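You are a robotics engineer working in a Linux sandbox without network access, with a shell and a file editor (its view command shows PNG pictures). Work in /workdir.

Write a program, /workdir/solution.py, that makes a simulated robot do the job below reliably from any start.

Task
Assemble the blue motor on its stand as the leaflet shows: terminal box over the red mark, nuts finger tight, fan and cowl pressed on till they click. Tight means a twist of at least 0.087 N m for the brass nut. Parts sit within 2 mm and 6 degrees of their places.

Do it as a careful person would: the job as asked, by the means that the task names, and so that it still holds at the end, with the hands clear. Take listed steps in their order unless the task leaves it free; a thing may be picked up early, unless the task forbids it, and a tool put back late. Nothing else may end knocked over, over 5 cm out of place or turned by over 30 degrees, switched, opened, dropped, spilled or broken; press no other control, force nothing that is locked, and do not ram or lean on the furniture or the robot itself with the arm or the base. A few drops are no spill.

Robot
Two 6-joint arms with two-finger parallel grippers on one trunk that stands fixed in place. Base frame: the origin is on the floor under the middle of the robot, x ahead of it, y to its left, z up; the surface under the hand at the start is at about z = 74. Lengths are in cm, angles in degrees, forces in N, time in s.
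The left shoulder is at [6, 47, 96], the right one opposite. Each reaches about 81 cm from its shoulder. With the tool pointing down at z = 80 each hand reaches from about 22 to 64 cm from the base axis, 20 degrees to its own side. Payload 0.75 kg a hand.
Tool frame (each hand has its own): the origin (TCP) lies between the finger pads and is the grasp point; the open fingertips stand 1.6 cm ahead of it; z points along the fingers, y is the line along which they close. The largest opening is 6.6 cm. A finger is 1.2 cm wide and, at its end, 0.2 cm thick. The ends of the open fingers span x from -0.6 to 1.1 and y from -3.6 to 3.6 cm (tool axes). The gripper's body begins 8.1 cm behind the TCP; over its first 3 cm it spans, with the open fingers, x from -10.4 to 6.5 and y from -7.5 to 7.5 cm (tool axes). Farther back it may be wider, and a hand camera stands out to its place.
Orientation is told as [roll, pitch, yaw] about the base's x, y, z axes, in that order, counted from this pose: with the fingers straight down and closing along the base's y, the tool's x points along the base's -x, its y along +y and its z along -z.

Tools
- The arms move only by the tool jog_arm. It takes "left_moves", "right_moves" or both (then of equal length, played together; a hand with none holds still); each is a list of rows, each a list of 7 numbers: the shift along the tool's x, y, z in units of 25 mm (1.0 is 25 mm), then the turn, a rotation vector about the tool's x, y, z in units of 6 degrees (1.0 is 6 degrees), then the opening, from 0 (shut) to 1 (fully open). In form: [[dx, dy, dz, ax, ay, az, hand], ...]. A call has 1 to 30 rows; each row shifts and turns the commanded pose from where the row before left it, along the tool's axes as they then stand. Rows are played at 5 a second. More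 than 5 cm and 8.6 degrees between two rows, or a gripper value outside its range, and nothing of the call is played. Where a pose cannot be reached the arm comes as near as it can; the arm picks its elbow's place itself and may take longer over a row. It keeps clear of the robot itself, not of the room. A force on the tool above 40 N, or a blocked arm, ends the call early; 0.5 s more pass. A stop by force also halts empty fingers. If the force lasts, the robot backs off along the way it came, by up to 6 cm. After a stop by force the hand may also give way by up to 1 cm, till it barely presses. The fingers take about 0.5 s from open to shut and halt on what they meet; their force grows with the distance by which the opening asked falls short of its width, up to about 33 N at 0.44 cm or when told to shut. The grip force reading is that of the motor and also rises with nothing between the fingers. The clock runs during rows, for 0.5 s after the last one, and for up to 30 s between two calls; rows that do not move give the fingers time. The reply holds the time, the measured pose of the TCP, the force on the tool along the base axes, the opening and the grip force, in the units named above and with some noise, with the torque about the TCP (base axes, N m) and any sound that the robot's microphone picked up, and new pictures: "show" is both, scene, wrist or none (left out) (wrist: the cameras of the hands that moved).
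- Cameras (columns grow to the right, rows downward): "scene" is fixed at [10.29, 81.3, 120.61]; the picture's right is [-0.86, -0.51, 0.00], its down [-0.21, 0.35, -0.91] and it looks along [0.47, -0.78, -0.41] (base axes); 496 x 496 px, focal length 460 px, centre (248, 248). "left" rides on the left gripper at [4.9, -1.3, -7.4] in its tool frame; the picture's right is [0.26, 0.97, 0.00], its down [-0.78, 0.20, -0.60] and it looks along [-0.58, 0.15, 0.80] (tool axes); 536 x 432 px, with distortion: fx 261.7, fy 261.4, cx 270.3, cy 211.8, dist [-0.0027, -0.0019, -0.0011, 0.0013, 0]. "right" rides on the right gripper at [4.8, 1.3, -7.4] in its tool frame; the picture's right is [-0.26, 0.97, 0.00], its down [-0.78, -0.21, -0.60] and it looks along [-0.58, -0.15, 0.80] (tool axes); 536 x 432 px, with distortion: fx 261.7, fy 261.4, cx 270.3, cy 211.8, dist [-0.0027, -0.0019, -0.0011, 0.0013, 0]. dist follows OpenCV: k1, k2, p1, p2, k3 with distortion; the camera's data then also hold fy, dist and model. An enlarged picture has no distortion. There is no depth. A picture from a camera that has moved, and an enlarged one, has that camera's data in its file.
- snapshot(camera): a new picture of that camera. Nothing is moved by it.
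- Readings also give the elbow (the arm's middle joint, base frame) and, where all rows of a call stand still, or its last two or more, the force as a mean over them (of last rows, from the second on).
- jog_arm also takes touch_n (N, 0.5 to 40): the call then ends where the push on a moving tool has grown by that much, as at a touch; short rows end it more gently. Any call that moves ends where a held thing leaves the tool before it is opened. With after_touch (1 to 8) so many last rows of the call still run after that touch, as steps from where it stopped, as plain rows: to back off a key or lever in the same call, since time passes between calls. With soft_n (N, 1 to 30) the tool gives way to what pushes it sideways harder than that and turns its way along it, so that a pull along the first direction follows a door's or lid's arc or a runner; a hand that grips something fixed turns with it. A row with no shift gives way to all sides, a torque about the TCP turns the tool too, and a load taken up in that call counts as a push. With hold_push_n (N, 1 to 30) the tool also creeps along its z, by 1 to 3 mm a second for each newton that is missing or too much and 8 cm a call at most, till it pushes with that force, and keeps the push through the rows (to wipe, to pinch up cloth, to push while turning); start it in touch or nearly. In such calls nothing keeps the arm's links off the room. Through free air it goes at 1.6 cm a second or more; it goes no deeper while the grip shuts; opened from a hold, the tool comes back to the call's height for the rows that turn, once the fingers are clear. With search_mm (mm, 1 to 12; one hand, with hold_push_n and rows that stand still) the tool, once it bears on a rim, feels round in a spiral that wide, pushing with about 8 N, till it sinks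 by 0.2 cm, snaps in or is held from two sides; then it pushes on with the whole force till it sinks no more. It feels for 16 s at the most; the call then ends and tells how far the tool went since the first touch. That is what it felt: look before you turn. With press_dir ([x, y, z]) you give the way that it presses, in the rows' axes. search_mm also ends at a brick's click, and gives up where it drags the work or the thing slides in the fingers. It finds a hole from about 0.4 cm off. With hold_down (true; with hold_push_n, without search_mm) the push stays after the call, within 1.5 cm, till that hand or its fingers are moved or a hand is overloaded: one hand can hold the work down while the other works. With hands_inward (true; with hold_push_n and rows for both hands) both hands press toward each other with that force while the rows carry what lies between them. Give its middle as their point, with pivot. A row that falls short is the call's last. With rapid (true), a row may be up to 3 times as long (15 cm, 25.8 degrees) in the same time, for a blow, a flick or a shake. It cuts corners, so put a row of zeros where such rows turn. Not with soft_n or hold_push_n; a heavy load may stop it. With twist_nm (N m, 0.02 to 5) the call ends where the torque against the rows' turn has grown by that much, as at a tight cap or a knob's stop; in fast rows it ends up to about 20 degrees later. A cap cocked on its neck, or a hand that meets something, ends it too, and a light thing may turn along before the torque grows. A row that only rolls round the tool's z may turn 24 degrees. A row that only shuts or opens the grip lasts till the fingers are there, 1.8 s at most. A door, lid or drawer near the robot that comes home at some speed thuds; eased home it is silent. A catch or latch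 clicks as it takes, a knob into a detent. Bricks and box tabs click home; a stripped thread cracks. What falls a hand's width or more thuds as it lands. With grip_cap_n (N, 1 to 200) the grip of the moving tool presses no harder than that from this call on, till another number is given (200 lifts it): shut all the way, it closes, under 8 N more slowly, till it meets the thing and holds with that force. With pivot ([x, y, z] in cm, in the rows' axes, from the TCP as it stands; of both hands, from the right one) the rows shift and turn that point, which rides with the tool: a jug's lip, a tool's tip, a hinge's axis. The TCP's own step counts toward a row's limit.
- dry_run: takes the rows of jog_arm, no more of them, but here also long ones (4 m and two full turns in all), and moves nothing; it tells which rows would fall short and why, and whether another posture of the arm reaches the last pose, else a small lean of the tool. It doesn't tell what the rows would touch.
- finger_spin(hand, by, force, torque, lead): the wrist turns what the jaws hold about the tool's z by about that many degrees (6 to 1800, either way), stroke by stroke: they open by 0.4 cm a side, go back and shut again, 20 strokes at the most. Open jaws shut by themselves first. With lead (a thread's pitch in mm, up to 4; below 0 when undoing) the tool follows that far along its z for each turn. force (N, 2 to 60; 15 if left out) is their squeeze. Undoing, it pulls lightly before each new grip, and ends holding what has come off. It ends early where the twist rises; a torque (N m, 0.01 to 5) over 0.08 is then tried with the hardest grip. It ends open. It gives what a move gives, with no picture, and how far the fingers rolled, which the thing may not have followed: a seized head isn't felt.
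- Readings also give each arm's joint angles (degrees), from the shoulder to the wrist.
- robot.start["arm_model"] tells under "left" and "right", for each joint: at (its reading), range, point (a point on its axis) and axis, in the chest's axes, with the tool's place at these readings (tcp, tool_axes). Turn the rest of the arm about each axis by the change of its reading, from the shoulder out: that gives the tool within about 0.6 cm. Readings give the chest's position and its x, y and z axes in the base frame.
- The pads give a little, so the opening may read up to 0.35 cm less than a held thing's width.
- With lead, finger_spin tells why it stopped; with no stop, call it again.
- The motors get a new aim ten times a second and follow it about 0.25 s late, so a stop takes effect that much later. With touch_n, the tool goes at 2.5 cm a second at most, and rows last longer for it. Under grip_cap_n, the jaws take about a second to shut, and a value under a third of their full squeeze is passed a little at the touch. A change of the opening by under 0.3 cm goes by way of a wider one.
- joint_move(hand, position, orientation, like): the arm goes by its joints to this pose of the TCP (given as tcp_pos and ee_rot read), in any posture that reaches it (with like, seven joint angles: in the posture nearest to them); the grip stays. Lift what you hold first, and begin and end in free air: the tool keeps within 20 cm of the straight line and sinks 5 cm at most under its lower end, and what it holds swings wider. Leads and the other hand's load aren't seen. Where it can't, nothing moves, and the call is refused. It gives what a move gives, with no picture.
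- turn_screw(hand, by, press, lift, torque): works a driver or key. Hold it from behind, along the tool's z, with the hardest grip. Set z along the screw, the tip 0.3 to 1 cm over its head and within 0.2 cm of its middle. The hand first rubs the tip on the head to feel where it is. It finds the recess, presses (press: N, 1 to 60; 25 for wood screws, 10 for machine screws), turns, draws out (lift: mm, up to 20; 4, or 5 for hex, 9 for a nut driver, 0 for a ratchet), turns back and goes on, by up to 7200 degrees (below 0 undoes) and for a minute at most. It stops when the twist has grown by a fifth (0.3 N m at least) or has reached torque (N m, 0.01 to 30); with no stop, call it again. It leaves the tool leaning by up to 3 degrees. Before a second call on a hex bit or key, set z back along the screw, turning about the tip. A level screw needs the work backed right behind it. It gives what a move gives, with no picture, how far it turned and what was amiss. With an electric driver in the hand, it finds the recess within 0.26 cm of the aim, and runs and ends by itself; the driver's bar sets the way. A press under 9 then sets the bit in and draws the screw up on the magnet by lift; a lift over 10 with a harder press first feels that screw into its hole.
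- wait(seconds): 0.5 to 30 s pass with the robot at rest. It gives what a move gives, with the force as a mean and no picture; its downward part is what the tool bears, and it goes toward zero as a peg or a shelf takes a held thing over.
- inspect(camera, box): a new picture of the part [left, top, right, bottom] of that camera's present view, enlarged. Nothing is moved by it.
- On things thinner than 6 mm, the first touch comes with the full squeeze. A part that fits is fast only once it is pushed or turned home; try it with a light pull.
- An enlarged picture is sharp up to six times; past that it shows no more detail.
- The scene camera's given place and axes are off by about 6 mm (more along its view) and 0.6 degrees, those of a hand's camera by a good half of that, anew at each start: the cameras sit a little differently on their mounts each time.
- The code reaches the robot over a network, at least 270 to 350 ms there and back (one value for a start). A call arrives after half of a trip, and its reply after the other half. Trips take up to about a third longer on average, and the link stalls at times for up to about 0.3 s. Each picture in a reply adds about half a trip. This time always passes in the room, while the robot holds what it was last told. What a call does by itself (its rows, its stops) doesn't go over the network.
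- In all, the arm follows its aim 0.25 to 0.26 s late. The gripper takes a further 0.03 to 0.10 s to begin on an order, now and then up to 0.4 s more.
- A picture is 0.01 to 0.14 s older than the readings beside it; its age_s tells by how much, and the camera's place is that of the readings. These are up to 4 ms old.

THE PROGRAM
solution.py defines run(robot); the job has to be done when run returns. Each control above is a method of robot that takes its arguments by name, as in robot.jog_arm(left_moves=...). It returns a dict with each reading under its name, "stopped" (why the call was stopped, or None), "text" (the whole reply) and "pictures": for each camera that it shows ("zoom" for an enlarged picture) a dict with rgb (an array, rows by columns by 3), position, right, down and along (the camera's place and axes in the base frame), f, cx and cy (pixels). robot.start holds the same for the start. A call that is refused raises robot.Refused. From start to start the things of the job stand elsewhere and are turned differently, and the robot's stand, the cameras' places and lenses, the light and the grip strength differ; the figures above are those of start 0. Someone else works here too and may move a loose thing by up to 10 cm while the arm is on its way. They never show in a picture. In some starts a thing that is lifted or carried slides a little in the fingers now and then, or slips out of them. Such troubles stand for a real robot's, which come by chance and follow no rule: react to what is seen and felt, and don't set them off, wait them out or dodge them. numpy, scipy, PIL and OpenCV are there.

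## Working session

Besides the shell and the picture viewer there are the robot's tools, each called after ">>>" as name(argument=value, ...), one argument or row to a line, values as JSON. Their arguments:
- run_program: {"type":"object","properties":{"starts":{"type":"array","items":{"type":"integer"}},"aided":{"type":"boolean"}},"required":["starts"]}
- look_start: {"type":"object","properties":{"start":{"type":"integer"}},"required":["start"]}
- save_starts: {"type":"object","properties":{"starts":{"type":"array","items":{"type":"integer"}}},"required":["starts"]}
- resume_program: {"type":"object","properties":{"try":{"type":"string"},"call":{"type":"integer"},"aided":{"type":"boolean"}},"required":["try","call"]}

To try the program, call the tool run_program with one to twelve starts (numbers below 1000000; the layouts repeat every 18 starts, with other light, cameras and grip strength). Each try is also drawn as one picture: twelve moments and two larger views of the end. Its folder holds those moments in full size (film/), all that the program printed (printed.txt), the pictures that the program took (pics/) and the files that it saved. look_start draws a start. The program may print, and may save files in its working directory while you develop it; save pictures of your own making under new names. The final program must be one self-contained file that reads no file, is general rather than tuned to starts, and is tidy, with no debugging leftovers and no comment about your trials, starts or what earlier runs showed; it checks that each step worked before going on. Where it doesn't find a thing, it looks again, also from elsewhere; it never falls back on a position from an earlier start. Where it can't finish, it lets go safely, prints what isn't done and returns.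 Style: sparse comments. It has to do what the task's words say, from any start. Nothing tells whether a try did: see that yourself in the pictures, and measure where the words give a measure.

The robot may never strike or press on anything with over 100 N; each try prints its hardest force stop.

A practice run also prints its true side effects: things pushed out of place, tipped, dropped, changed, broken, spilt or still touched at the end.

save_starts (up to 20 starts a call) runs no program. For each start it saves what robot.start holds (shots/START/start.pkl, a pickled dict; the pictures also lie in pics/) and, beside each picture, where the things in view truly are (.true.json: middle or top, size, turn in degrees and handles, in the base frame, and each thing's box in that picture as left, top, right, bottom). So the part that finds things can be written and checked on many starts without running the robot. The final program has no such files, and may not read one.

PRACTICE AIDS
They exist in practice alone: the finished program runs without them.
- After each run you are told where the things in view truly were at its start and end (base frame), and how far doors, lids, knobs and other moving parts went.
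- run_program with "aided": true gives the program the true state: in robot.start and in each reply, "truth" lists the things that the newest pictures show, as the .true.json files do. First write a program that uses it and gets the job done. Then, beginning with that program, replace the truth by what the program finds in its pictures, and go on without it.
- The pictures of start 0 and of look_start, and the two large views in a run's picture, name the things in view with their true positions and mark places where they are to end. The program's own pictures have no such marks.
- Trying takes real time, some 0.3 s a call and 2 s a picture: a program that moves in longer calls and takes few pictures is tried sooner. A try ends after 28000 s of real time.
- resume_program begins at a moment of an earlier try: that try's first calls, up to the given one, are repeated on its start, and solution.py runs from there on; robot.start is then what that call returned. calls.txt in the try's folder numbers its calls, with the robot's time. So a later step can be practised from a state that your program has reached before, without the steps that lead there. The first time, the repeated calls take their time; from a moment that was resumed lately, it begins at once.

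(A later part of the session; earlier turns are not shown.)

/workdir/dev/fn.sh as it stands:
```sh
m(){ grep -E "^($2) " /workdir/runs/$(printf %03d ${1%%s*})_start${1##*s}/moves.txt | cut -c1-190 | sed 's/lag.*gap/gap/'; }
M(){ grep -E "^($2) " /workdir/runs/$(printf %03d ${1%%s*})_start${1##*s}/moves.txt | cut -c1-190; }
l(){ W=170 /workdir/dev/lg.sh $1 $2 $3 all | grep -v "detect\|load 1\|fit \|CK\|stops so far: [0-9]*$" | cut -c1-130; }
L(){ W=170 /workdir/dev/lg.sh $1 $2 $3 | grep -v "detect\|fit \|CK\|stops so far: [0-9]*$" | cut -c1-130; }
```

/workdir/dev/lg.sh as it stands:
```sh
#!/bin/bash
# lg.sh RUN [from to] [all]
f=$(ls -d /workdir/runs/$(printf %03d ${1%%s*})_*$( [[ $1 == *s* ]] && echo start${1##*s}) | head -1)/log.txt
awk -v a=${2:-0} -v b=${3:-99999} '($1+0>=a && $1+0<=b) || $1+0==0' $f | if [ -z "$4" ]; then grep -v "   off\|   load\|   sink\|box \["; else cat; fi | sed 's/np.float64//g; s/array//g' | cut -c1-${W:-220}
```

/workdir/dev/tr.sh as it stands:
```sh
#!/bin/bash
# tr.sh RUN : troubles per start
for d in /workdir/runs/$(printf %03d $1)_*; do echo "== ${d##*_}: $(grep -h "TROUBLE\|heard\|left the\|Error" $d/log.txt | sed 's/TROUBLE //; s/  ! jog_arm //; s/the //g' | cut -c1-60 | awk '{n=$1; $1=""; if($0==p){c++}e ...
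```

>>> run_program(
  starts=[90,91,92,96,98,101,102,103,105,106,107,108],
)

```text
start 90: the program ran to its end; ended at 454 s after 241 calls; force stops 7, the hardest at 40 N; side effects: none; picture: runs/053_start90/film.png
truly, at the start (base frame, cm): rotor middle [72.8, 35.4, 76.0], turned 0.0 degrees; spacer ring middle [52.2, 39.9, 75.9], turned -94.0 degrees; ball bearing middle [51.4, 33.9, 75.4], turned -94.0 degrees; ball bearing middle [50.9, 27.9, 75.4], turned -94.0 degrees; stator middle [64.6, -4.9, 77.3], turned 96.0 degrees; end shield middle [61.3, -21.4, 75.1], turned -104.0 degrees; run capacitor middle [48.5, 17.4, 76.6], turned 70.0 degrees; tie rod washer middle [56.1, 40.8, 76.0], turned -94.0 degrees; tie rod washer middle [55.7, 36.0, 76.0], turned -94.0 degrees; tie rod washer middle [55.4, 31.2, 76.0], turned -94.0 degrees; tie rod washer middle [55.0, 26.4, 76.0], turned -94.0 degrees; cooling fan middle [74.3, 40.4, 75.0], turned -65.0 degrees; fan cowl middle [48.4, -18.2, 76.1], turned -112.0 degrees; brass nut middle [48.2, 39.7, 75.5], turned -107.0 degrees; brass nut middle [46.3, 25.4, 75.5], turned 108.0 degrees; brass nut middle [47.1, 33.3, 75.5], turned 111.0 degrees
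truly, at the end (base frame, cm): rotor middle [59.6, 8.0, 81.5], turned -77.0 degrees; ball bearing middle [51.4, 33.9, 75.4], turned -94.0 degrees; ball bearing middle [59.6, 8.0, 78.9], turned -132.0 degrees; stator middle [64.6, -4.9, 77.3], turned 96.0 degrees; end shield middle [61.3, -21.4, 75.1], turned -104.0 degrees; run capacitor middle [48.5, 17.4, 76.6], turned 70.0 degrees; tie rod washer middle [56.1, 40.8, 76.0], turned -94.0 degrees; tie rod washer middle [55.4, 31.2, 76.0], turned -94.0 degrees; tie rod washer middle [55.0, 26.4, 76.0], turned -94.0 degrees; cooling fan middle [74.9, 40.6, 75.0], turned -61.0 degrees; fan cowl middle [48.4, -18.2, 76.1], turned -112.0 degrees; brass nut middle [48.2, 39.7, 75.5], turned -107.0 degrees; brass nut middle [46.3, 25.4, 75.5], turned 108.0 degrees; brass nut middle [47.1, 33.3, 75.5], turned 111.0 degrees; brass nut middle [46.9, 29.9, 75.5], turned -94.0 degrees; new brush unit middle [46.5, -48.8, 75.6], turned -82.0 degrees
Stopped: the stator has been moved. Not done: stator, bearing, end shield, washer, washer, washer, washer, nut, nut, nut, nut, fan, cowl, capacitor

start 91: the program ran to its end; ended at 610 s after 291 calls; force stops 3, the hardest at 40 N; side effects: none; picture: runs/053_start91/film.png
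truly, at the start (base frame, cm): rotor middle [56.7, 37.6, 76.0], turned -174.0 degrees; spacer ring middle [32.7, 34.1, 75.9], turned -88.0 degrees; ball bearing middle [32.6, 28.1, 75.4], turned -88.0 degrees; ball bearing middle [32.8, 22.1, 75.4], turned -88.0 degrees; stator middle [56.3, -22.5, 77.3], turned -91.0 degrees; end shield middle [40.0, -12.8, 75.1], turned 5.0 degrees; run capacitor middle [32.2, 2.2, 76.6], turned 110.0 degrees; tie rod washer middle [36.5, 35.5, 76.0], turned -88.0 degrees; tie rod washer middle [36.7, 30.7, 76.0], turned -88.0 degrees; tie rod washer middle [36.9, 25.9, 76.0], turned -88.0 degrees; tie rod washer middle [37.1, 21.1, 76.0], turned -88.0 degrees; cooling fan middle [45.2, 35.8, 75.0], turned -70.0 degrees; fan cowl middle [35.9, -28.2, 76.1], turned -7.0 degrees; brass nut middle [28.5, 34.2, 75.5], turned 42.0 degrees; brass nut middle [28.7, 30.4, 75.5], turned -71.0 degrees; brass nut middle [28.9, 25.6, 75.5], turned -54.0 degrees
truly, at the end (base frame, cm): rotor middle [44.6, 3.0, 81.5], turned 153.0 degrees; ball bearing middle [32.6, 28.1, 75.4], turned -88.0 degrees; stator middle [43.3, 1.9, 81.4], turned -110.0 degrees; end shield middle [40.0, -12.8, 75.1], turned 5.0 degrees; run capacitor middle [32.2, 2.2, 76.6], turned 110.0 degrees; tie rod washer middle [36.5, 35.5, 76.0], turned -88.0 degrees; tie rod washer middle [36.7, 30.7, 76.0], turned -88.0 degrees; cooling fan middle [45.2, 35.8, 75.0], turned -70.0 degrees; fan cowl middle [35.9, -28.2, 76.1], turned -7.0 degrees; brass nut middle [28.5, 34.2, 75.5], turned 42.0 degrees; brass nut middle [28.7, 30.4, 75.5], turned -71.0 degrees; brass nut middle [28.9, 25.6, 75.5], turned -54.0 degrees; brass nut middle [29.1, 20.8, 75.5], turned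 -37.0 degrees; new brush unit middle [31.5, -53.8, 75.6], turned -82.0 degrees; peg board middle [32.8, 28.1, 75.2], turned -88.0 degrees; spares tray middle [31.6, -56.0, 74.4], turned -86.0 degrees
Stopped: the stator was not found. Not done: stator, bearing, end shield, washer, washer, washer, washer, nut, nut, nut, nut, fan, cowl, capacitor

start 92: the program ran to its end; ended at 1978 s after 1074 calls; force stops 0; side effects: none; picture: runs/053_start92/film.png
truly, at the start (base frame, cm): rotor middle [61.2, 18.2, 80.7], turned 150.0 degrees; spacer ring middle [38.6, 44.7, 75.9], turned -94.0 degrees; ball bearing middle [37.9, 38.7, 75.4], turned -94.0 degrees; ball bearing middle [37.5, 32.7, 75.4], turned -94.0 degrees; stator middle [52.6, -5.6, 77.3], turned -154.0 degrees; end shield middle [34.8, 6.3, 75.1], turned 174.0 degrees; run capacitor middle [32.6, -9.1, 76.6], turned 153.0 degrees; tie rod washer middle [42.5, 45.7, 76.0], turned -94.0 degrees; tie rod washer middle [42.2, 40.9, 76.0], turned -94.0 degrees; tie rod washer middle [41.9, 36.1, 76.0], turned -94.0 degrees; tie rod washer middle [41.6, 31.3, 76.0], turned -94.0 degrees; cooling fan middle [54.5, 41.7, 75.0], turned -59.0 degrees; fan cowl middle [56.1, -22.9, 76.1], turned -41.0 degrees; brass nut middle [34.5, 46.2, 75.5], turned -94.0 degrees; brass nut middle [34.2, 41.4, 75.5], turned -77.0 degrees; brass nut middle [33.9, 36.6, 75.5], turned -60.0 degrees
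truly, at the end (base frame, cm): rotor middle [49.6, 13.0, 81.5], turned 135.0 degrees; ball bearing middle [49.6, 13.0, 78.9], turned -120.0 degrees; stator middle [48.8, 11.6, 81.4], turned -91.0 degrees; end shield middle [49.6, 13.0, 85.4], turned 179.0 degrees; run capacitor middle [49.6, 7.2, 82.2], turned 73.0 degrees; tie rod washer middle [45.9, 9.3, 85.4], turned -113.0 degrees; tie rod washer middle [53.2, 9.3, 85.4], turned -85.0 degrees; cooling fan middle [49.6, 13.0, 87.6], turned -111.0 degrees; fan cowl middle [49.6, 13.0, 87.4], turned 9.0 degrees; brass nut middle [53.3, 9.3, 86.0], turned -75.0 degrees; brass nut middle [45.9, 9.3, 86.0], turned -131.0 degrees; brass nut middle [45.9, 16.7, 86.0], turned -71.0 degrees; new brush unit middle [36.5, -43.8, 75.6], turned -82.0 degrees; new brush unit middle [36.5, -48.2, 75.6], turned -90.0 degrees; peg board middle [38.0, 38.8, 75.2], turned -94.0 degrees; spares tray middle [36.6, -46.0, 74.4], turned -86.0 degrees
The motor is assembled.

start 96: the program ran to its end; ended at 2084 s after 1101 calls; force stops 0; side effects: none; picture: runs/053_start96/film.png
truly, at the start (base frame, cm): rotor middle [52.5, 21.7, 80.7], turned 71.0 degrees; spacer ring middle [42.0, 42.7, 75.9], turned -94.0 degrees; ball bearing middle [41.2, 36.7, 75.4], turned -94.0 degrees; ball bearing middle [40.8, 30.7, 75.4], turned -94.0 degrees; stator middle [55.9, -17.2, 77.3], turned 142.0 degrees; end shield middle [36.5, -7.2, 75.1], turned 10.0 degrees; run capacitor middle [31.0, 32.5, 76.6], turned 56.0 degrees; tie rod washer middle [45.9, 43.6, 76.0], turned -94.0 degrees; tie rod washer middle [45.5, 38.8, 76.0], turned -94.0 degrees; tie rod washer middle [45.2, 34.0, 76.0], turned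 -94.0 degrees; tie rod washer middle [44.9, 29.2, 76.0], turned -94.0 degrees; cooling fan middle [54.9, 46.9, 75.0], turned -89.0 degrees; fan cowl middle [33.7, -18.5, 76.1], turned -96.0 degrees; brass nut middle [37.9, 44.2, 75.5], turned -94.0 degrees; brass nut middle [37.6, 39.4, 75.5], turned -77.0 degrees; brass nut middle [37.2, 34.6, 75.5], turned -60.0 degrees
truly, at the end (base frame, cm): rotor middle [49.7, 13.0, 81.5], turned 67.0 degrees; ball bearing middle [49.7, 13.0, 84.9], turned -115.0 degrees; stator middle [48.8, 11.5, 81.4], turned -90.0 degrees; end shield middle [49.7, 13.0, 85.4], turned 0.0 degrees; run capacitor middle [49.7, 7.2, 82.2], turned 2.0 degrees; tie rod washer middle [45.8, 9.3, 85.4], turned 113.0 degrees; tie rod washer middle [53.3, 16.7, 85.4], turned -53.0 degrees; tie rod washer middle [53.3, 9.3, 85.4], turned -97.0 degrees; fan cowl middle [49.7, 13.0, 87.4], turned -53.0 degrees; brass nut middle [53.3, 9.3, 86.0], turned -130.0 degrees; brass nut middle [45.9, 16.7, 86.0], turned -121.0 degrees; brass nut middle [45.9, 9.3, 86.0], turned -71.0 degrees; brass nut middle [53.3, 16.7, 86.0], turned -54.0 degrees; new brush unit middle [36.5, -43.8, 75.6], turned -82.0 degrees; new brush unit middle [36.5, -48.2, 75.6], turned -90.0 degrees; spares tray middle [36.6, -46.0, 74.4], turned -86.0 degrees
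The motor is assembled.

start 98: the program ran to its end; ended at 1927 s after 1014 calls; force stops 1, the hardest at 40 N; side effects: none; picture: runs/053_start98/film.png
truly, at the start (base frame, cm): rotor middle [57.0, 8.4, 80.7], turned -150.0 degrees; spacer ring middle [38.6, 38.9, 75.9], turned -102.0 degrees; ball bearing middle [37.0, 33.2, 75.4], turned -102.0 degrees; ball bearing middle [35.7, 27.3, 75.4], turned -102.0 degrees; stator middle [55.6, -14.9, 77.3], turned 82.0 degrees; end shield middle [41.8, -9.9, 75.1], turned 115.0 degrees; run capacitor middle [34.5, 18.9, 76.6], turned 34.0 degrees; tie rod washer middle [42.6, 39.3, 76.0], turned -102.0 degrees; tie rod washer middle [41.6, 34.6, 76.0], turned -102.0 degrees; tie rod washer middle [40.6, 29.9, 76.0], turned -102.0 degrees; tie rod washer middle [39.6, 25.2, 76.0], turned -102.0 degrees; cooling fan middle [52.4, 38.7, 75.0], turned -77.0 degrees; fan cowl middle [35.1, -24.8, 76.1], turned -125.0 degrees; brass nut middle [34.8, 41.0, 75.5], turned -102.0 degrees; brass nut middle [33.8, 36.3, 75.5], turned -85.0 degrees; brass nut middle [32.8, 31.6, 75.5], turned -68.0 degrees
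truly, at the end (base frame, cm): stator middle [43.7, 6.6, 81.4], turned -90.0 degrees; end shield middle [44.5, 8.1, 85.4], turned -180.0 degrees; run capacitor middle [44.6, 2.3, 82.2], turned 4.0 degrees; tie rod washer middle [48.3, 4.3, 85.4], turned -130.0 degrees; tie rod washer middle [40.9, 4.3, 85.4], turned -113.0 degrees; cooling fan middle [44.5, 8.1, 87.6], turned -113.0 degrees; fan cowl middle [44.5, 8.1, 87.4], turned -85.0 degrees; brass nut middle [48.3, 4.3, 86.0], turned -121.0 degrees; brass nut middle [48.3, 11.7, 86.0], turned -114.0 degrees; brass nut middle [40.9, 4.3, 86.0], turned -59.0 degrees; brass nut middle [40.9, 11.7, 86.0], turned -63.0 degrees; new brush unit middle [31.5, -48.8, 75.6], turned -82.0 degrees; peg board middle [37.2, 33.2, 75.2], turned -102.0 degrees; new brush unit middle [31.5, -53.2, 75.6], turned -90.0 degrees; spares tray middle [31.6, -51.0, 74.4], turned -86.0 degrees; rotor block middle [53.6, 23.0, 76.6], turned -90.0 degrees
The motor is assembled.

start 101: the program ran to its end; ended at 1893 s after 1011 calls; force stops 0; side effects: none; picture: runs/053_start101/film.png
truly, at the start (base frame, cm): rotor middle [52.2, 33.8, 80.7], turned -65.0 degrees; spacer ring middle [40.5, 41.8, 75.9], turned -106.0 degrees; ball bearing middle [38.5, 36.2, 75.4], turned -106.0 degrees; ball bearing middle [36.8, 30.4, 75.4], turned -106.0 degrees; stator middle [56.9, 1.2, 77.3], turned 175.0 degrees; end shield middle [36.4, 0.0, 75.1], turned -41.0 degrees; run capacitor middle [45.3, -16.6, 76.6], turned -115.0 degrees; tie rod washer middle [44.5, 41.9, 76.0], turned -106.0 degrees; tie rod washer middle [43.2, 37.3, 76.0], turned -106.0 degrees; tie rod washer middle [41.8, 32.7, 76.0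], turned -106.0 degrees; tie rod washer middle [40.5, 28.1, 76.0], turned -106.0 degrees; cooling fan middle [65.3, 43.3, 75.0], turned -92.0 degrees; fan cowl middle [54.6, -16.1, 76.1], turned -11.0 degrees; brass nut middle [36.8, 44.2, 75.5], turned -106.0 degrees; brass nut middle [35.5, 39.6, 75.5], turned -89.0 degrees; brass nut middle [34.1, 35.0, 75.5], turned -72.0 degrees
truly, at the end (base frame, cm): stator middle [48.7, 11.6, 81.4], turned -90.0 degrees; end shield middle [49.6, 13.0, 85.4], turned -1.0 degrees; run capacitor middle [49.5, 7.2, 82.2], turned -130.0 degrees; tie rod washer middle [53.3, 9.4, 85.4], turned -158.0 degrees; tie rod washer middle [45.9, 9.3, 85.4], turned -113.0 degrees; fan cowl middle [49.6, 13.0, 87.4], turned 35.0 degrees; brass nut middle [53.3, 16.7, 86.0], turned -109.0 degrees; brass nut middle [53.3, 9.3, 86.0], turned -125.0 degrees; brass nut middle [45.9, 16.7, 86.0], turned -56.0 degrees; brass nut middle [45.9, 9.3, 86.0], turned -67.0 degrees; new brush unit middle [36.5, -43.8, 75.6], turned -82.0 degrees; new brush unit middle [36.5, -48.2, 75.6], turned -90.0 degrees; spares tray middle [36.6, -46.0, 74.4], turned -86.0 degrees; peg board middle [38.6, 36.2, 75.2], turned -106.0 degrees; rotor block middle [58.6, 28.0, 76.6], turned -90.0 degrees; motor flange middle [49.6, 13.0, 81.8], turned -90.0 degrees
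The motor is assembled.

start 102: the program ran to its end; ended at 2128 s after 1136 calls; force stops 0; side effects: none; picture: runs/053_start102/film.png
truly, at the start (base frame, cm): rotor middle [58.3, 13.0, 80.7], turned 118.0 degrees; spacer ring middle [41.8, 36.5, 75.9], turned -101.0 degrees; ball bearing middle [40.3, 30.7, 75.4], turned -101.0 degrees; ball bearing middle [39.1, 22.5, 75.4], turned -15.0 degrees; stator middle [59.0, -23.9, 77.3], turned -73.0 degrees; end shield middle [42.0, -14.5, 75.1], turned 113.0 degrees; run capacitor middle [58.3, -5.8, 76.6], turned 67.0 degrees; tie rod washer middle [45.7, 37.0, 76.0], turned -101.0 degrees; tie rod washer middle [44.8, 32.3, 76.0], turned -101.0 degrees; tie rod washer middle [43.9, 27.6, 76.0], turned -101.0 degrees; tie rod washer middle [43.1, 22.9, 76.0], turned -101.0 degrees; cooling fan middle [64.8, 33.5, 75.0], turned -98.0 degrees; fan cowl middle [43.8, -30.8, 76.1], turned -51.0 degrees; brass nut middle [37.9, 38.5, 75.5], turned -101.0 degrees; brass nut middle [38.8, 27.6, 75.5], turned -83.0 degrees; brass nut middle [36.3, 30.7, 75.5], turned -120.0 degrees
truly, at the end (base frame, cm): ball bearing middle [49.6, 8.0, 84.9], turned -120.0 degrees; ball bearing middle [49.6, 8.0, 78.9], turned -31.0 degrees; stator middle [48.8, 6.5, 81.4], turned -90.0 degrees; end shield middle [49.6, 8.0, 85.4], turned 179.0 degrees; run capacitor middle [49.6, 2.1, 82.2], turned 112.0 degrees; tie rod washer middle [53.3, 4.3, 85.4], turned -135.0 degrees; tie rod washer middle [53.3, 11.6, 85.4], turned -108.0 degrees; tie rod washer middle [45.9, 4.3, 85.4], turned -114.0 degrees; cooling fan middle [49.6, 8.0, 87.6], turned -128.0 degrees; fan cowl middle [49.6, 8.0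, 87.4], turned 2.0 degrees; brass nut middle [53.3, 4.3, 86.0], turned 168.0 degrees; brass nut middle [45.9, 4.3, 86.0], turned -66.0 degrees; brass nut middle [45.9, 11.7, 86.0], turned -136.0 degrees; brass nut middle [53.3, 11.7, 86.0], turned 11.0 degrees; new brush unit middle [36.5, -48.8, 75.6], turned -82.0 degrees; new brush unit middle [36.5, -53.2, 75.6], turned -90.0 degrees
The motor is assembled.

start 103: the program ran to its end; ended at 2507 s after 1390 calls; force stops 0; side effects: none; picture: runs/053_start103/film.png
truly, at the start (base frame, cm): rotor middle [69.0, 36.4, 80.7], turned 142.0 degrees; spacer ring middle [40.1, 37.7, 75.9], turned -92.0 degrees; ball bearing middle [39.5, 31.7, 75.4], turned -92.0 degrees; ball bearing middle [39.3, 25.7, 75.4], turned -92.0 degrees; stator middle [56.8, -6.3, 77.3], turned -106.0 degrees; end shield middle [41.0, -4.6, 75.1], turned -132.0 degrees; run capacitor middle [42.1, 16.7, 76.6], turned -143.0 degrees; tie rod washer middle [43.9, 38.7, 76.0], turned -92.0 degrees; tie rod washer middle [43.8, 33.9, 76.0], turned -92.0 degrees; tie rod washer middle [43.6, 29.1, 76.0], turned -92.0 degrees; tie rod washer middle [43.4, 24.4, 76.0], turned -92.0 degrees; cooling fan middle [65.3, 45.9, 75.0], turned -67.0 degrees; fan cowl middle [44.0, -22.9, 76.1], turned -26.0 degrees; brass nut middle [35.6, 37.5, 75.5], turned 104.0 degrees; brass nut middle [35.8, 34.2, 75.5], turned -75.0 degrees; brass nut middle [35.6, 29.4, 75.5], turned -58.0 degrees
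truly, at the end (base frame, cm): rotor middle [54.6, 13.1, 81.5], turned 128.0 degrees; ball bearing middle [54.6, 13.1, 78.9], turned -60.0 degrees; ball bearing middle [54.6, 13.1, 84.9], turned -91.0 degrees; stator middle [53.7, 11.6, 81.4], turned -91.0 degrees; end shield middle [54.6, 13.1, 85.4], turned -90.0 degrees; run capacitor middle [54.5, 7.2, 82.2], turned -144.0 degrees; tie rod washer middle [58.3, 9.3, 85.4], turned -177.0 degrees; tie rod washer middle [50.9, 9.4, 85.4], turned -114.0 degrees; tie rod washer middle [51.0, 16.7, 85.4], turned -98.0 degrees; tie rod washer middle [58.3, 16.7, 85.4], turned -163.0 degrees; cooling fan middle [54.6, 13.1, 87.6], turned -97.0 degrees; fan cowl middle [54.6, 13.1, 87.4], turned 36.0 degrees; brass nut middle [50.9, 16.7, 86.0], turned 118.0 degrees; brass nut middle [58.3, 9.3, 86.0], turned -179.0 degrees; brass nut middle [58.3, 16.7, 86.0], turned -57.0 degrees; brass nut middle [50.9, 9.3, 86.0], turned -72.0 degrees
The motor is assembled.

start 105: the program ran to its end; ended at 833 s after 389 calls; force stops 0; side effects: mo shield on the floor; picture: runs/053_start105/film.png
truly, at the start (base frame, cm): rotor middle [50.1, 19.3, 80.7], turned -18.0 degrees; spacer ring middle [35.2, 35.3, 75.9], turned -85.0 degrees; ball bearing middle [35.3, 29.3, 75.4], turned -85.0 degrees; ball bearing middle [35.8, 23.3, 75.4], turned -85.0 degrees; stator middle [58.0, -21.5, 77.3], turned -79.0 degrees; end shield middle [41.9, -6.6, 75.1], turned 62.0 degrees; run capacitor middle [35.1, 15.4, 76.6], turned -52.0 degrees; tie rod washer middle [38.9, 36.8, 76.0], turned -85.0 degrees; tie rod washer middle [39.3, 32.0, 76.0], turned -85.0 degrees; tie rod washer middle [39.7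, 27.3, 76.0], turned -85.0 degrees; tie rod washer middle [40.0, 22.5, 76.0], turned -85.0 degrees; cooling fan middle [58.8, 36.0, 75.0], turned -92.0 degrees; fan cowl middle [42.0, -25.8, 76.1], turned -97.0 degrees; brass nut middle [30.9, 36.2, 75.5], turned -85.0 degrees; brass nut middle [30.4, 32.2, 75.5], turned 47.0 degrees; brass nut middle [31.7, 26.6, 75.5], turned -51.0 degrees
truly, at the end (base frame, cm): rotor middle [49.7, 8.0, 81.5], turned -29.0 degrees; ball bearing middle [49.7, 8.0, 84.9], turned -87.0 degrees; stator middle [48.9, 6.5, 81.4], turned -90.0 degrees; end shield middle [18.2, 11.0, 5.9], turned 30.0 degrees; run capacitor middle [35.1, 15.4, 76.6], turned -52.0 degrees; cooling fan middle [58.8, 36.0, 75.0], turned -92.0 degrees; fan cowl middle [42.0, -25.8, 76.1], turned -97.0 degrees; brass nut middle [30.9, 36.2, 75.5], turned -85.0 degrees; brass nut middle [30.4, 32.2, 75.5], turned 47.0 degrees; brass nut middle [31.7, 26.6, 75.5], turned -51.0 degrees; brass nut middle [32.1, 21.8, 75.5], turned -34.0 degrees; new brush unit middle [36.5, -48.8, 75.6], turned -82.0 degrees; new brush unit middle [36.5, -53.2, 75.6], turned -90.0 degrees; spares tray middle [36.6, -51.0, 74.4], turned -86.0 degrees; peg board middle [35.5, 29.3, 75.2], turned -85.0 degrees; rotor block middle [58.6, 23.0, 76.6], turned -90.0 degrees
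Stopped: the end shield was not found. Not done: end shield, washer, washer, washer, washer, nut, nut, nut, nut, fan, cowl, capacitor

start 106: the program ran to its end; ended at 424 s after 247 calls; force stops 0; side effects: none; picture: runs/053_start106/film.png
truly, at the start (base frame, cm): rotor middle [59.6, 27.1, 81.4], turned -93.0 degrees; spacer ring middle [38.3, 35.2, 75.9], turned -69.0 degrees; ball bearing middle [40.1, 29.5, 75.4], turned -69.0 degrees; ball bearing middle [42.3, 23.9, 75.4], turned -69.0 degrees; stator middle [55.7, -12.1, 77.3], turned -168.0 degrees; end shield middle [38.7, -5.4, 75.1], turned -122.0 degrees; run capacitor middle [35.4, 10.1, 76.6], turned 170.0 degrees; tie rod washer middle [41.4, 37.7, 76.0], turned -69.0 degrees; tie rod washer middle [43.2, 33.2, 76.0], turned -69.0 degrees; tie rod washer middle [44.9, 28.7, 76.0], turned -69.0 degrees; tie rod washer middle [46.7, 24.3, 76.0], turned -69.0 degrees; cooling fan middle [57.8, 40.5, 75.0], turned -96.0 degrees; fan cowl middle [37.4, -18.7, 76.1], turned 88.0 degrees; brass nut middle [34.0, 34.8, 75.5], turned -69.0 degrees; brass nut middle [35.7, 30.3, 75.5], turned -52.0 degrees; brass nut middle [37.5, 25.8, 75.5], turned -35.0 degrees
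truly, at the end (base frame, cm): rotor middle [59.6, 27.1, 81.4], turned -95.0 degrees; ball bearing middle [40.2, 29.5, 75.4], turned -69.0 degrees; ball bearing middle [49.6, 8.0, 78.9], turned -83.0 degrees; stator middle [55.7, -12.1, 77.3], turned -168.0 degrees; end shield middle [38.7, -5.4, 75.1], turned -122.0 degrees; run capacitor middle [35.4, 10.1, 76.6], turned 170.0 degrees; tie rod washer middle [43.2, 33.2, 76.0], turned -69.0 degrees; tie rod washer middle [44.9, 28.7, 76.0], turned -69.0 degrees; tie rod washer middle [46.7, 24.3, 76.0], turned -69.0 degrees; cooling fan middle [57.8, 40.5, 75.0], turned -96.0 degrees; fan cowl middle [37.4, -18.7, 76.1], turned 88.0 degrees; brass nut middle [34.0, 34.8, 75.5], turned -69.0 degrees; brass nut middle [35.7, 30.3, 75.5], turned -52.0 degrees; brass nut middle [37.5, 25.8, 75.5], turned -35.0 degrees; brass nut middle [39.2, 21.4, 75.5], turned -18.0 degrees; new brush unit middle [36.5, -48.8, 75.6], turned -82.0 degrees
Stopped: the fingers missed the rotor. Not done: rotor, stator, bearing, end shield, washer, washer, washer, washer, nut, nut, nut, nut, fan, cowl, capacitor

start 107: the program ran to its end; ended at 662 s after 316 calls; force stops 0; side effects: mo stator is still touched; picture: runs/053_start107/film.png
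truly, at the start (base frame, cm): rotor middle [54.4, 22.0, 80.7], turned -133.0 degrees; spacer ring middle [42.5, 42.8, 75.9], turned -105.0 degrees; ball bearing middle [40.6, 37.1, 75.4], turned -105.0 degrees; ball bearing middle [39.0, 31.3, 75.4], turned -105.0 degrees; stator middle [55.9, -5.0, 77.3], turned -124.0 degrees; end shield middle [34.7, 9.7, 75.1], turned -24.0 degrees; run capacitor middle [28.2, 28.2, 76.6], turned 114.0 degrees; tie rod washer middle [46.5, 43.0, 76.0], turned -105.0 degrees; tie rod washer middle [45.2, 38.3, 76.0], turned -105.0 degrees; tie rod washer middle [44.0, 33.7, 76.0], turned -105.0 degrees; tie rod washer middle [42.7, 29.1, 76.0], turned -105.0 degrees; cooling fan middle [63.4, 41.8, 75.0], turned -74.0 degrees; fan cowl middle [39.8, -16.2, 76.1], turned 148.0 degrees; brass nut middle [39.2, 46.2, 75.5], turned -131.0 degrees; brass nut middle [37.4, 43.3, 75.5], turned -84.0 degrees; brass nut middle [36.3, 35.8, 75.5], turned -71.0 degrees
truly, at the end (base frame, cm): rotor middle [49.7, 13.0, 81.5], turned -147.0 degrees; ball bearing middle [40.6, 37.1, 75.4], turned -105.0 degrees; stator middle [24.9, -8.2, 79.4], turned -17.0 degrees; end shield middle [32.7, 19.8, 75.1], turned -14.0 degrees; run capacitor middle [28.2, 28.2, 76.6], turned 114.0 degrees; tie rod washer middle [46.5, 43.0, 76.0], turned -105.0 degrees; tie rod washer middle [45.2, 38.3, 76.0], turned -105.0 degrees; tie rod washer middle [44.0, 33.7, 76.0], turned -105.0 degrees; cooling fan middle [63.4, 41.8, 75.0], turned -74.0 degrees; fan cowl middle [39.8, -16.2, 76.1], turned 148.0 degrees; brass nut middle [39.2, 46.2, 75.5], turned -131.0 degrees; brass nut middle [37.4, 43.3, 75.5], turned -84.0 degrees; brass nut middle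 [36.3, 35.8, 75.5], turned -71.0 degrees; brass nut middle [35.0, 31.2, 75.5], turned -54.0 degrees; new brush unit middle [36.5, -43.8, 75.6], turned -82.0 degrees; new brush unit middle [36.5, -48.2, 75.6], turned -90.0 degrees
Stopped: the stator was not found. Not done: stator, bearing, end shield, washer, washer, washer, washer, nut, nut, nut, nut, fan, cowl, capacitor

start 108: the program ran to its end; ended at 595 s after 288 calls; force stops 0; side effects: none; picture: runs/053_start108/film.png
truly, at the start (base frame, cm): rotor middle [72.8, 35.4, 76.0], turned 0.0 degrees; spacer ring middle [52.2, 39.9, 75.9], turned -94.0 degrees; ball bearing middle [51.4, 33.9, 75.4], turned -94.0 degrees; ball bearing middle [50.9, 27.9, 75.4], turned -94.0 degrees; stator middle [64.6, -4.9, 77.3], turned 96.0 degrees; end shield middle [61.3, -21.4, 75.1], turned -104.0 degrees; run capacitor middle [48.5, 17.4, 76.6], turned 70.0 degrees; tie rod washer middle [56.1, 40.8, 76.0], turned -94.0 degrees; tie rod washer middle [55.7, 36.0, 76.0], turned -94.0 degrees; tie rod washer middle [55.4, 31.2, 76.0], turned -94.0 degrees; tie rod washer middle [55.0, 26.4, 76.0], turned -94.0 degrees; cooling fan middle [74.3, 40.4, 75.0], turned -65.0 degrees; fan cowl middle [48.4, -18.2, 76.1], turned -112.0 degrees; brass nut middle [48.2, 39.7, 75.5], turned -107.0 degrees; brass nut middle [46.3, 25.4, 75.5], turned 108.0 degrees; brass nut middle [47.1, 33.3, 75.5], turned 111.0 degrees
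truly, at the end (base frame, cm): rotor middle [59.6, 8.0, 81.5], turned -11.0 degrees; spacer ring middle [59.6, 8.0, 78.3], turned -150.0 degrees; ball bearing middle [51.4, 33.9, 75.4], turned -94.0 degrees; ball bearing middle [59.6, 8.0, 78.9], turned -61.0 degrees; stator middle [64.6, -4.9, 77.3], turned 96.0 degrees; end shield middle [61.3, -21.4, 75.1], turned -104.0 degrees; run capacitor middle [48.5, 17.4, 76.6], turned 70.0 degrees; tie rod washer middle [56.1, 40.8, 76.0], turned -94.0 degrees; tie rod washer middle [55.7, 36.0, 76.0], turned -94.0 degrees; tie rod washer middle [55.4, 31.2, 76.0], turned -94.0 degrees; tie rod washer middle [55.0, 26.4, 76.0], turned -94.0 degrees; cooling fan middle [74.4, 40.4, 75.0], turned -65.0 degrees; fan cowl middle [48.4, -18.2, 76.1], turned -112.0 degrees; brass nut middle [48.2, 39.7, 75.5], turned -107.0 degrees; brass nut middle [46.3, 25.4, 75.5], turned 108.0 degrees; brass nut middle [47.1, 33.3, 75.5], turned 111.0 degrees
Stopped: the stator has been moved. Not done: stator, bearing, end shield, washer, washer, washer, washer, nut, nut, nut, nut, fan, cowl, capacitor
```

```bash
cd /workdir; dev/tr.sh 53 2>&1 | cut -c1-420
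```

```text
== start101:  | 171 end shield is no longer where it was | 923 heard: snap(x2)
== start102:  | 1026 heard: snap(x2) | 1086 capacitor is no longer where it was(x2)
== start103:  | 136 fingers missed rotor | 512 washer does not go on(x2) | 681 stopped in row 10 (left hand): held thing left tool; com | 682 washer has slipped | 1300 heard: snap(x2)
== start105:  | 172 end shield is no longer where it was | 212 heard: thud, thud | 339 end shield was not found(x2)
== start106:  | 145 fingers missed rotor(x10)
== start107:  | 214 stopped in row 11 (left hand): held thing left tool; com | 215 stator has slipped | 265 stator was not found(x2)
== start108:  | 239 stator has been moved(x10)
== start90:  | 150 left arm does not get there(x3) | 192 stator has been moved(x10)
== start91:  | 224 stator is not seen in fingers | 227 right arm does not get there(x3) | 232 stops so far: 5, hardest at 40 N / stopped in row 6 (rig | 233 stator has slipped | 288 stator was not found
== start92:  | 977 heard: snap(x2)
== start96:  | 211 stator is no longer where it was | 311 stopped in row 9 (left hand): held thing left tool; comm | 312 end shield has slipped | 360 heard: thud / stopped in row 8 (left hand): held thing l | 361 washer has slipped | 417 heard: thud / stopped in row 14 (left hand): held thing | 418 washer has slipped | 915 heard: snap(x2)
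== start98:  | 191 stator sits badly in fingers | 193 stops so far: 1, hardest at 40 N / stopped in row 5 (rig | 194 stator has slipped | 244 stator was not found | 873 stops so far: 1, hardest at 40 N / stopped in row 10 (le | 874 fan has slipped | 904 heard: snap / stops so far: 1, hardest at 40 N(x2)
```

```bash
cd /workdir && . dev/fn.sh; L 53s107 165 275 | grep -v "stops so far" | cut -c1-150 | head -40
```

```text
173 gap 3.64 for 3.60
175 taken [-0.14 -0.   -0.11  0.08 -0.25 -0.26] [ 0.4 -0.5 -6.8]
175 bring 0.03 75
186 legs [('right', ([33.14,  5.34]), -169), ('left', ([33.14,  5.34]), -169)] []
195 gap 4.10 for 4.15
199 legs [('left', ([32.58,  5.92]), -169)] []
199 plan stator 0.00 left 19.64 [0. 0. 0.]
211 gap 4.21 for 4.15
213 taken [-0.36  0.06 -0.04 -0.09 -0.85  0.92] [  2.6  -4.  -14.7]
213 bring 8.52 0
214   ! jog_arm stopped in row 11 (left hand): the held thing left the tool; the commanded pose is now the measured one
215 TROUBLE the stator has slipped
265 TROUBLE the stator was not found
```

```bash
cd /workdir && . dev/fn.sh; M 53s107 "20[5-9]|21[0-8]" | cut -c1-175;  L 53s98 168 200 | grep -v "stops so far: [0-9]*$" | cut -c1-150; M 53s98 "18[4-9]|19[0-5]" | cut -c1-175; L 53s91 195 235 | cut -c1-150;  M 53s91 "21[0-9]|22[0-9]|23[0-3]" | cut -c1-175
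```

```text
205 l rows 9 tcp [28.38  5.37 83.73] lag [ 0.05  0.15 -0.73 -0.25  0.3   0.38] q [ 62.  23. 106.  -5.  32. -12.] gap 5.40 F [ 1. -1.  3.] M [0.15 0.09 0.05] 
207 l rows 14 tcp [28.46  5.19 81.17] lag [ 0.09 -0.02 -0.49 -0.23  0.23  0.23] q [ 62.  26. 106.  -6.  28. -11.] gap 5.40 F [ 0. -0.  3.] M [0.1  0.09 0.01] 
208 l rows 6 tcp [28.44  5.19 80.1 ] lag [ 0.14 -0.13 -0.55 -0.27  0.41  0.39] q [ 62.  28. 106.  -6.  27. -11.] gap 5.40 F [-0. -0.  2.] M [0.16 0.12 0.03] 
209 l rows 3 tcp [28.42  5.26 79.82] lag [ 0.17  0.03 -1.01 -0.26  0.4   0.43] q [ 62.  28. 106.  -6.  27. -11.] gap 5.40 F [-2.  3.  3.] M [0.04 0.05 0.02] 
210 l rows 3 tcp [28.36  5.3  79.5 ] lag [ 0.13  0.06 -1.34 -0.14  0.49  0.22] q [ 63.  29. 106.  -7.  26. -11.] gap 5.40 F [-2.  3.  4.] M [0.15 0.11 0.05] 
211 l rows 1 tcp [28.41  5.31 79.45] lag [ 0.09 -0.06 -1.22  0.37  0.35 -0.74] q [ 63.  29. 106.  -7.  26. -10.] gap 4.21 F [-3.  7.  5.] M [-0.13  0.4  -0.04] 
212 l rows 7 tcp [28.33  5.55 81.95] lag [-0.05 -3.08 -1.46  0.16 -0.03 -1.01] q [ 63.  25. 106.  -6.  30. -10.] gap 4.21 F [  3.  -4. -15.] M [-0.2   0.24 -0.03] 
217 l rows 4 tcp [29.15  9.3  92.44] lag [ 0.03 -0.19 -0.87 -0.07  0.18  0.5 ] q [58. 20. 89.  0. 71.  2.] gap 6.59 F [-4.  5. -1.] M [-0.1  -0.18 -0.03] 
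171 legs [('right', ([ 53.21, -20.97]), 125)] []
171 plan stator 0.00 right 30.95 [0. 0. 0.]
182 gap 4.13 for 4.15
184 taken [-0.17 -0.01  0.3  -1.03 -1.02 -1.49] [ -1.4  -2.2 -12.2]
184 bring 5.34 0
190   ! jog_arm stops so far: 1, the hardest at 40 N / stopped in row 4 (right hand): the force on the tool passed its limit at 40
191 bring inf None
191 TROUBLE the stator sits badly in the fingers
192   ! wait stops so far: 1, the hardest at 40 N
192 bring 3.39 75
193   ! jog_arm stops so far: 1, the hardest at 40 N / stopped in row 5 (right hand): the held thing left the tool; the commanded 
194   ! wait stops so far: 1, the hardest at 40 N
194 TROUBLE the stator has slipped
195   ! jog_arm stops so far: 1, the hardest at 40 N
196   ! jog_arm stops so far: 1, the hardest at 40 N
197   ! joint_move stops so far: 1, the hardest at 40 N
198   ! jog_arm stops so far: 1, the hardest at 40 N
199   ! jog_arm stops so far: 1, the hardest at 40 N
185 r rows 29 tcp [39.97  7.65 93.01] lag [-0.22 -1.45 -1.61  0.14 -0.53 -1.01] q [ 56.  44.  50.  11.  58. -35.] gap 4.10 F [ -9. -13. -12.] M [ 0.12  0.24 -0.01] 
187 r rows 4 tcp [39.78  7.36 93.12] lag [ 0.16 -2.31 -2.42 -0.31  0.04 -0.31] q [ 56.  45.  49.  11.  60. -34.] gap 4.10 F [ -4.  -6. -12.] M [ 0.22  0.27 -0.03] 
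188 r rows 4 tcp [39.61  7.05 93.47] lag [ 0.08 -2.47 -1.91  0.06 -0.3  -0.58] q [ 56.  45.  48.  10.  62. -32.] gap 4.10 F [ -5.  -7. -11.] M [ 0.23  0.28 -0.02] 
189 r rows 10 tcp [40.68  8.29 93.95] lag [-0.16 -1.71 -1.11  0.16 -0.75 -0.77] q [ 55.  49.  39.  10.  66. -32.] gap 4.10 F [-11. -15. -12.] M [ 0.2   0.24 -0.01] 
190 r rows 4 tcp [40.64  7.4  89.25] lag [ 0.   -2.53 -0.57  0.   -0.15  0.  ] q [ 55.  50.  47.  11.  60. -34.] gap 4.06 F [ -8. -11.  -8.] M [ 0.25  0.15 -0.08] stopped in r
195 r rows 1 tcp [40.72  8.1  92.89] lag [ 0.02 -2.56 -1.13  0.02  0.25  0.04] q [ 55.  50.  40.  10.  66. -33.] gap 5.07 F [1. 1. 1.] M [ 0.13 -0.05  0.01] 
197 gap 4.22 for 4.15
199 taken [-0.9   0.1   0.59 -2.28 -9.13 -1.9 ] [  1.6   1.  -15.7]
199 bring 3.85 0
215   ! jog_arm stops so far: 1, the hardest at 40 N / stopped in row 5 (right hand): the force on the tool passed its limit at 40
216   ! jog_arm stops so far: 1, the hardest at 40 N
217   ! jog_arm stops so far: 1, the hardest at 40 N
218   ! jog_arm stops so far: 1, the hardest at 40 N
219   ! jog_arm stops so far: 1, the hardest at 40 N
220   ! jog_arm stops so far: 1, the hardest at 40 N
221   ! jog_arm stops so far: 1, the hardest at 40 N
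221 bring 3.84 0
222   ! jog_arm stops so far: 1, the hardest at 40 N
223   ! jog_arm stops so far: 1, the hardest at 40 N
224 TROUBLE the stator is not seen in the fingers
225   ! wait stops so far: 1, the hardest at 40 N
225 bring 3.84 0
226   ! jog_arm stops so far: 1, the hardest at 40 N
227   ! jog_arm stops so far: 1, the hardest at 40 N
227 TROUBLE the right arm does not get there
227 bring 4.00 30
228   ! jog_arm stops so far: 2, the hardest at 40 N / stopped in row 13 (right hand): the force on the tool passed its limit at 4
229   ! jog_arm stops so far: 3, the hardest at 40 N / stopped in row 7 (right hand): the force on the tool passed its limit at 40
229 TROUBLE the right arm does not get there
229 bring 3.84 0
230   ! jog_arm stops so far: 4, the hardest at 40 N / stopped in row 7 (right hand): the arm was blocked; the commanded pose is n
231   ! jog_arm stops so far: 5, the hardest at 40 N / stopped in row 8 (right hand): the arm was blocked; the commanded pose is n
231 TROUBLE the right arm does not get there
231 bring 4.00 30
232   ! jog_arm stops so far: 5, the hardest at 40 N / stopped in row 6 (right hand): the held thing left the tool; the commanded 
233   ! wait stops so far: 5, the hardest at 40 N
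233 TROUBLE the stator has slipped
234   ! jog_arm stops so far: 5, the hardest at 40 N
235   ! jog_arm stops so far: 5, the hardest at 40 N
210 r rows 6 tcp [40.27  3.43 93.13] lag [ 0.12 -1.05 -2.15 -0.16  0.21 -0.28] q [ 56.  51.  35.  -1.  82. -32.] gap 4.09 F [-11. -16. -12.] M [ 0.18  0.21 -0.04] 
211 r rows 4 tcp [40.27  3.37 92.74] lag [ 0.01 -3.27 -0.85 -0.49 -0.49 -0.33] q [ 56.  51.  35.  -1.  82. -32.] gap 4.09 F [12. 15. -7.] M [-0.07  0.51 -0.01] 
212 r rows 3 tcp [40.26  3.32 92.12] lag [-0.18 -3.98 -0.08 -0.47 -0.81 -0.19] q [ 56.  51.  36.  -1.  81. -33.] gap 4.12 F [13. 20. -7.] M [-0.06  0.47  0.04] 
213 r rows 3 tcp [40.36  3.2  91.73] lag [-0.17 -4.02 -0.19 -0.36 -0.81 -0.17] q [ 56.  51.  37.  -1.  80. -33.] gap 4.12 F [10. 16. -8.] M [-0.05  0.45 -0.01] 
214 r rows 5 tcp [40.32  3.22 90.54] lag [-0.19 -4.42  0.21 -0.43 -0.91 -1.35] q [ 56.  51.  39.  -1.  78. -31.] gap 4.09 F [15. 25. -4.] M [-0.06  0.39 -0.25] 
215 r rows 5 tcp [40.09  3.32 88.95] lag [ 0.   -2.54 -0.57 -0.   -0.15  0.  ] q [ 56.  51.  43.  -1.  75. -33.] gap 4.01 F [-0. -1. -2.] M [ 0.04 -0.06  0.03] stopped in row 
216 r rows 25 tcp [39.85  3.6  88.65] lag [-0.24 -3.02 -0.21 -0.27 -0.06  0.23] q [ 56.  51.  42.  -0.  75. -33.] gap 3.97 F [ -7. -10.  -9.] M [ 0.28 -0.04  0.02] 
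217 r rows 5 tcp [39.8   3.83 88.47] lag [-0.4  -2.67  0.96 -0.27 -0.87  0.2 ] q [ 57.  51.  43.  -0.  73. -33.] gap 3.99 F [5. 9. 8.] M [-0.42  0.   -0.05] 
218 r rows 25 tcp [39.67  4.01 88.41] lag [-0.62 -2.52  0.51 -0.15 -0.22  0.31] q [ 57.  51.  44.  -1.  73. -33.] gap 3.97 F [-3. -1.  0.] M [ 0.34 -0.09  0.04] 
219 r rows 3 tcp [39.68  4.03 88.38] lag [-0.68 -2.4   1.36  0.01 -1.09  0.32] q [ 57.  51.  44.  -1.  73. -33.] gap 3.97 F [ 6.  9. 12.] M [-0.46  0.26  0.09] 
220 r rows 25 tcp [39.66  4.   88.38] lag [-0.6  -1.87  0.32 -0.21 -0.2   0.6 ] q [ 57.  50.  45.  -0.  72. -33.] gap 3.95 F [ 4. 10. 12.] M [-0.33  0.32  0.12] 
221 r rows 14 tcp [39.46  3.8  92.4 ] lag [ 0.16 -3.25 -0.61 -0.26 -0.84 -0.49] q [ 57.  52.  33.   0.  84. -33.] gap 3.95 F [ -6. -10.  -9.] M [ 0.04  0.34 -0.04] 
222 r rows 8 tcp [40.63  3.85 92.1 ] lag [-0.07 -4.86  0.35 -0.55 -1.04 -0.28] q [ 56.  55.  28.  -1.  86. -32.] gap 3.95 F [ 7. 11. -7.] M [-0.04  0.5   0.04] 
223 r rows 11 tcp [41.    4.12 93.04] lag [ 0.01 -5.63  3.63 -0.32 -3.14 -0.24] q [ 56.  59.  18.  -1.  91. -33.] gap 3.93 F [ -6.  -9. -10.] M [ 0.21  0.24 -0.01] 
226 r rows 13 tcp [41.06  4.2  92.78] lag [ 0.02 -3.24 -1.68 -0.33 -0.21 -0.41] q [ 56.  60.  17.  -1.  91. -33.] gap 3.93 F [ -4.  -7. -10.] M [ 0.14  0.27 -0.01] 
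227 r rows 14 tcp [41.12  4.21 92.77] lag [ 0.03 -3.27 -1.67 -0.26 -0.2  -0.32] q [ 56.  61.  16.  -1.  92. -33.] gap 3.95 F [-4. -6. -9.] M [0.15 0.27 0.  ] 
228 r rows 68 tcp [40.06  3.48 90.39] lag [ 0.   -2.65 -0.57  0.   -0.15  0.  ] q [ 56.  62.  17.  -1.  94. -13.] gap 3.95 F [-3. -6. -8.] M [0.05 0.36 0.07] stopped in row 13
229 r rows 63 tcp [40.1   3.63 88.99] lag [ 0.   -2.66 -0.57  0.   -0.15 -0.  ] q [ 56.  63.  17.  -0.  93. -13.] gap 3.95 F [-4. -7. -9.] M [0.3  0.1  0.13] stopped in row 7 
230 r rows 21 tcp [40.23  3.95 88.97] lag [ 0.   -2.68 -0.57 -0.   -0.15  0.  ] q [ 56.  65.  15.  -0.  94. -14.] gap 3.95 F [ 3. -1. -4.] M [0.35 0.02 0.3 ] stopped in row 7 
231 r rows 21 tcp [40.2   3.66 87.31] lag [ 0.   -2.68 -0.57  0.   -0.15 -0.  ] q [ 56.  65.  17.  -0.  92. -14.] gap 3.95 F [ 6.  6. -7.] M [-0.02  0.34  0.17] stopped in row
```

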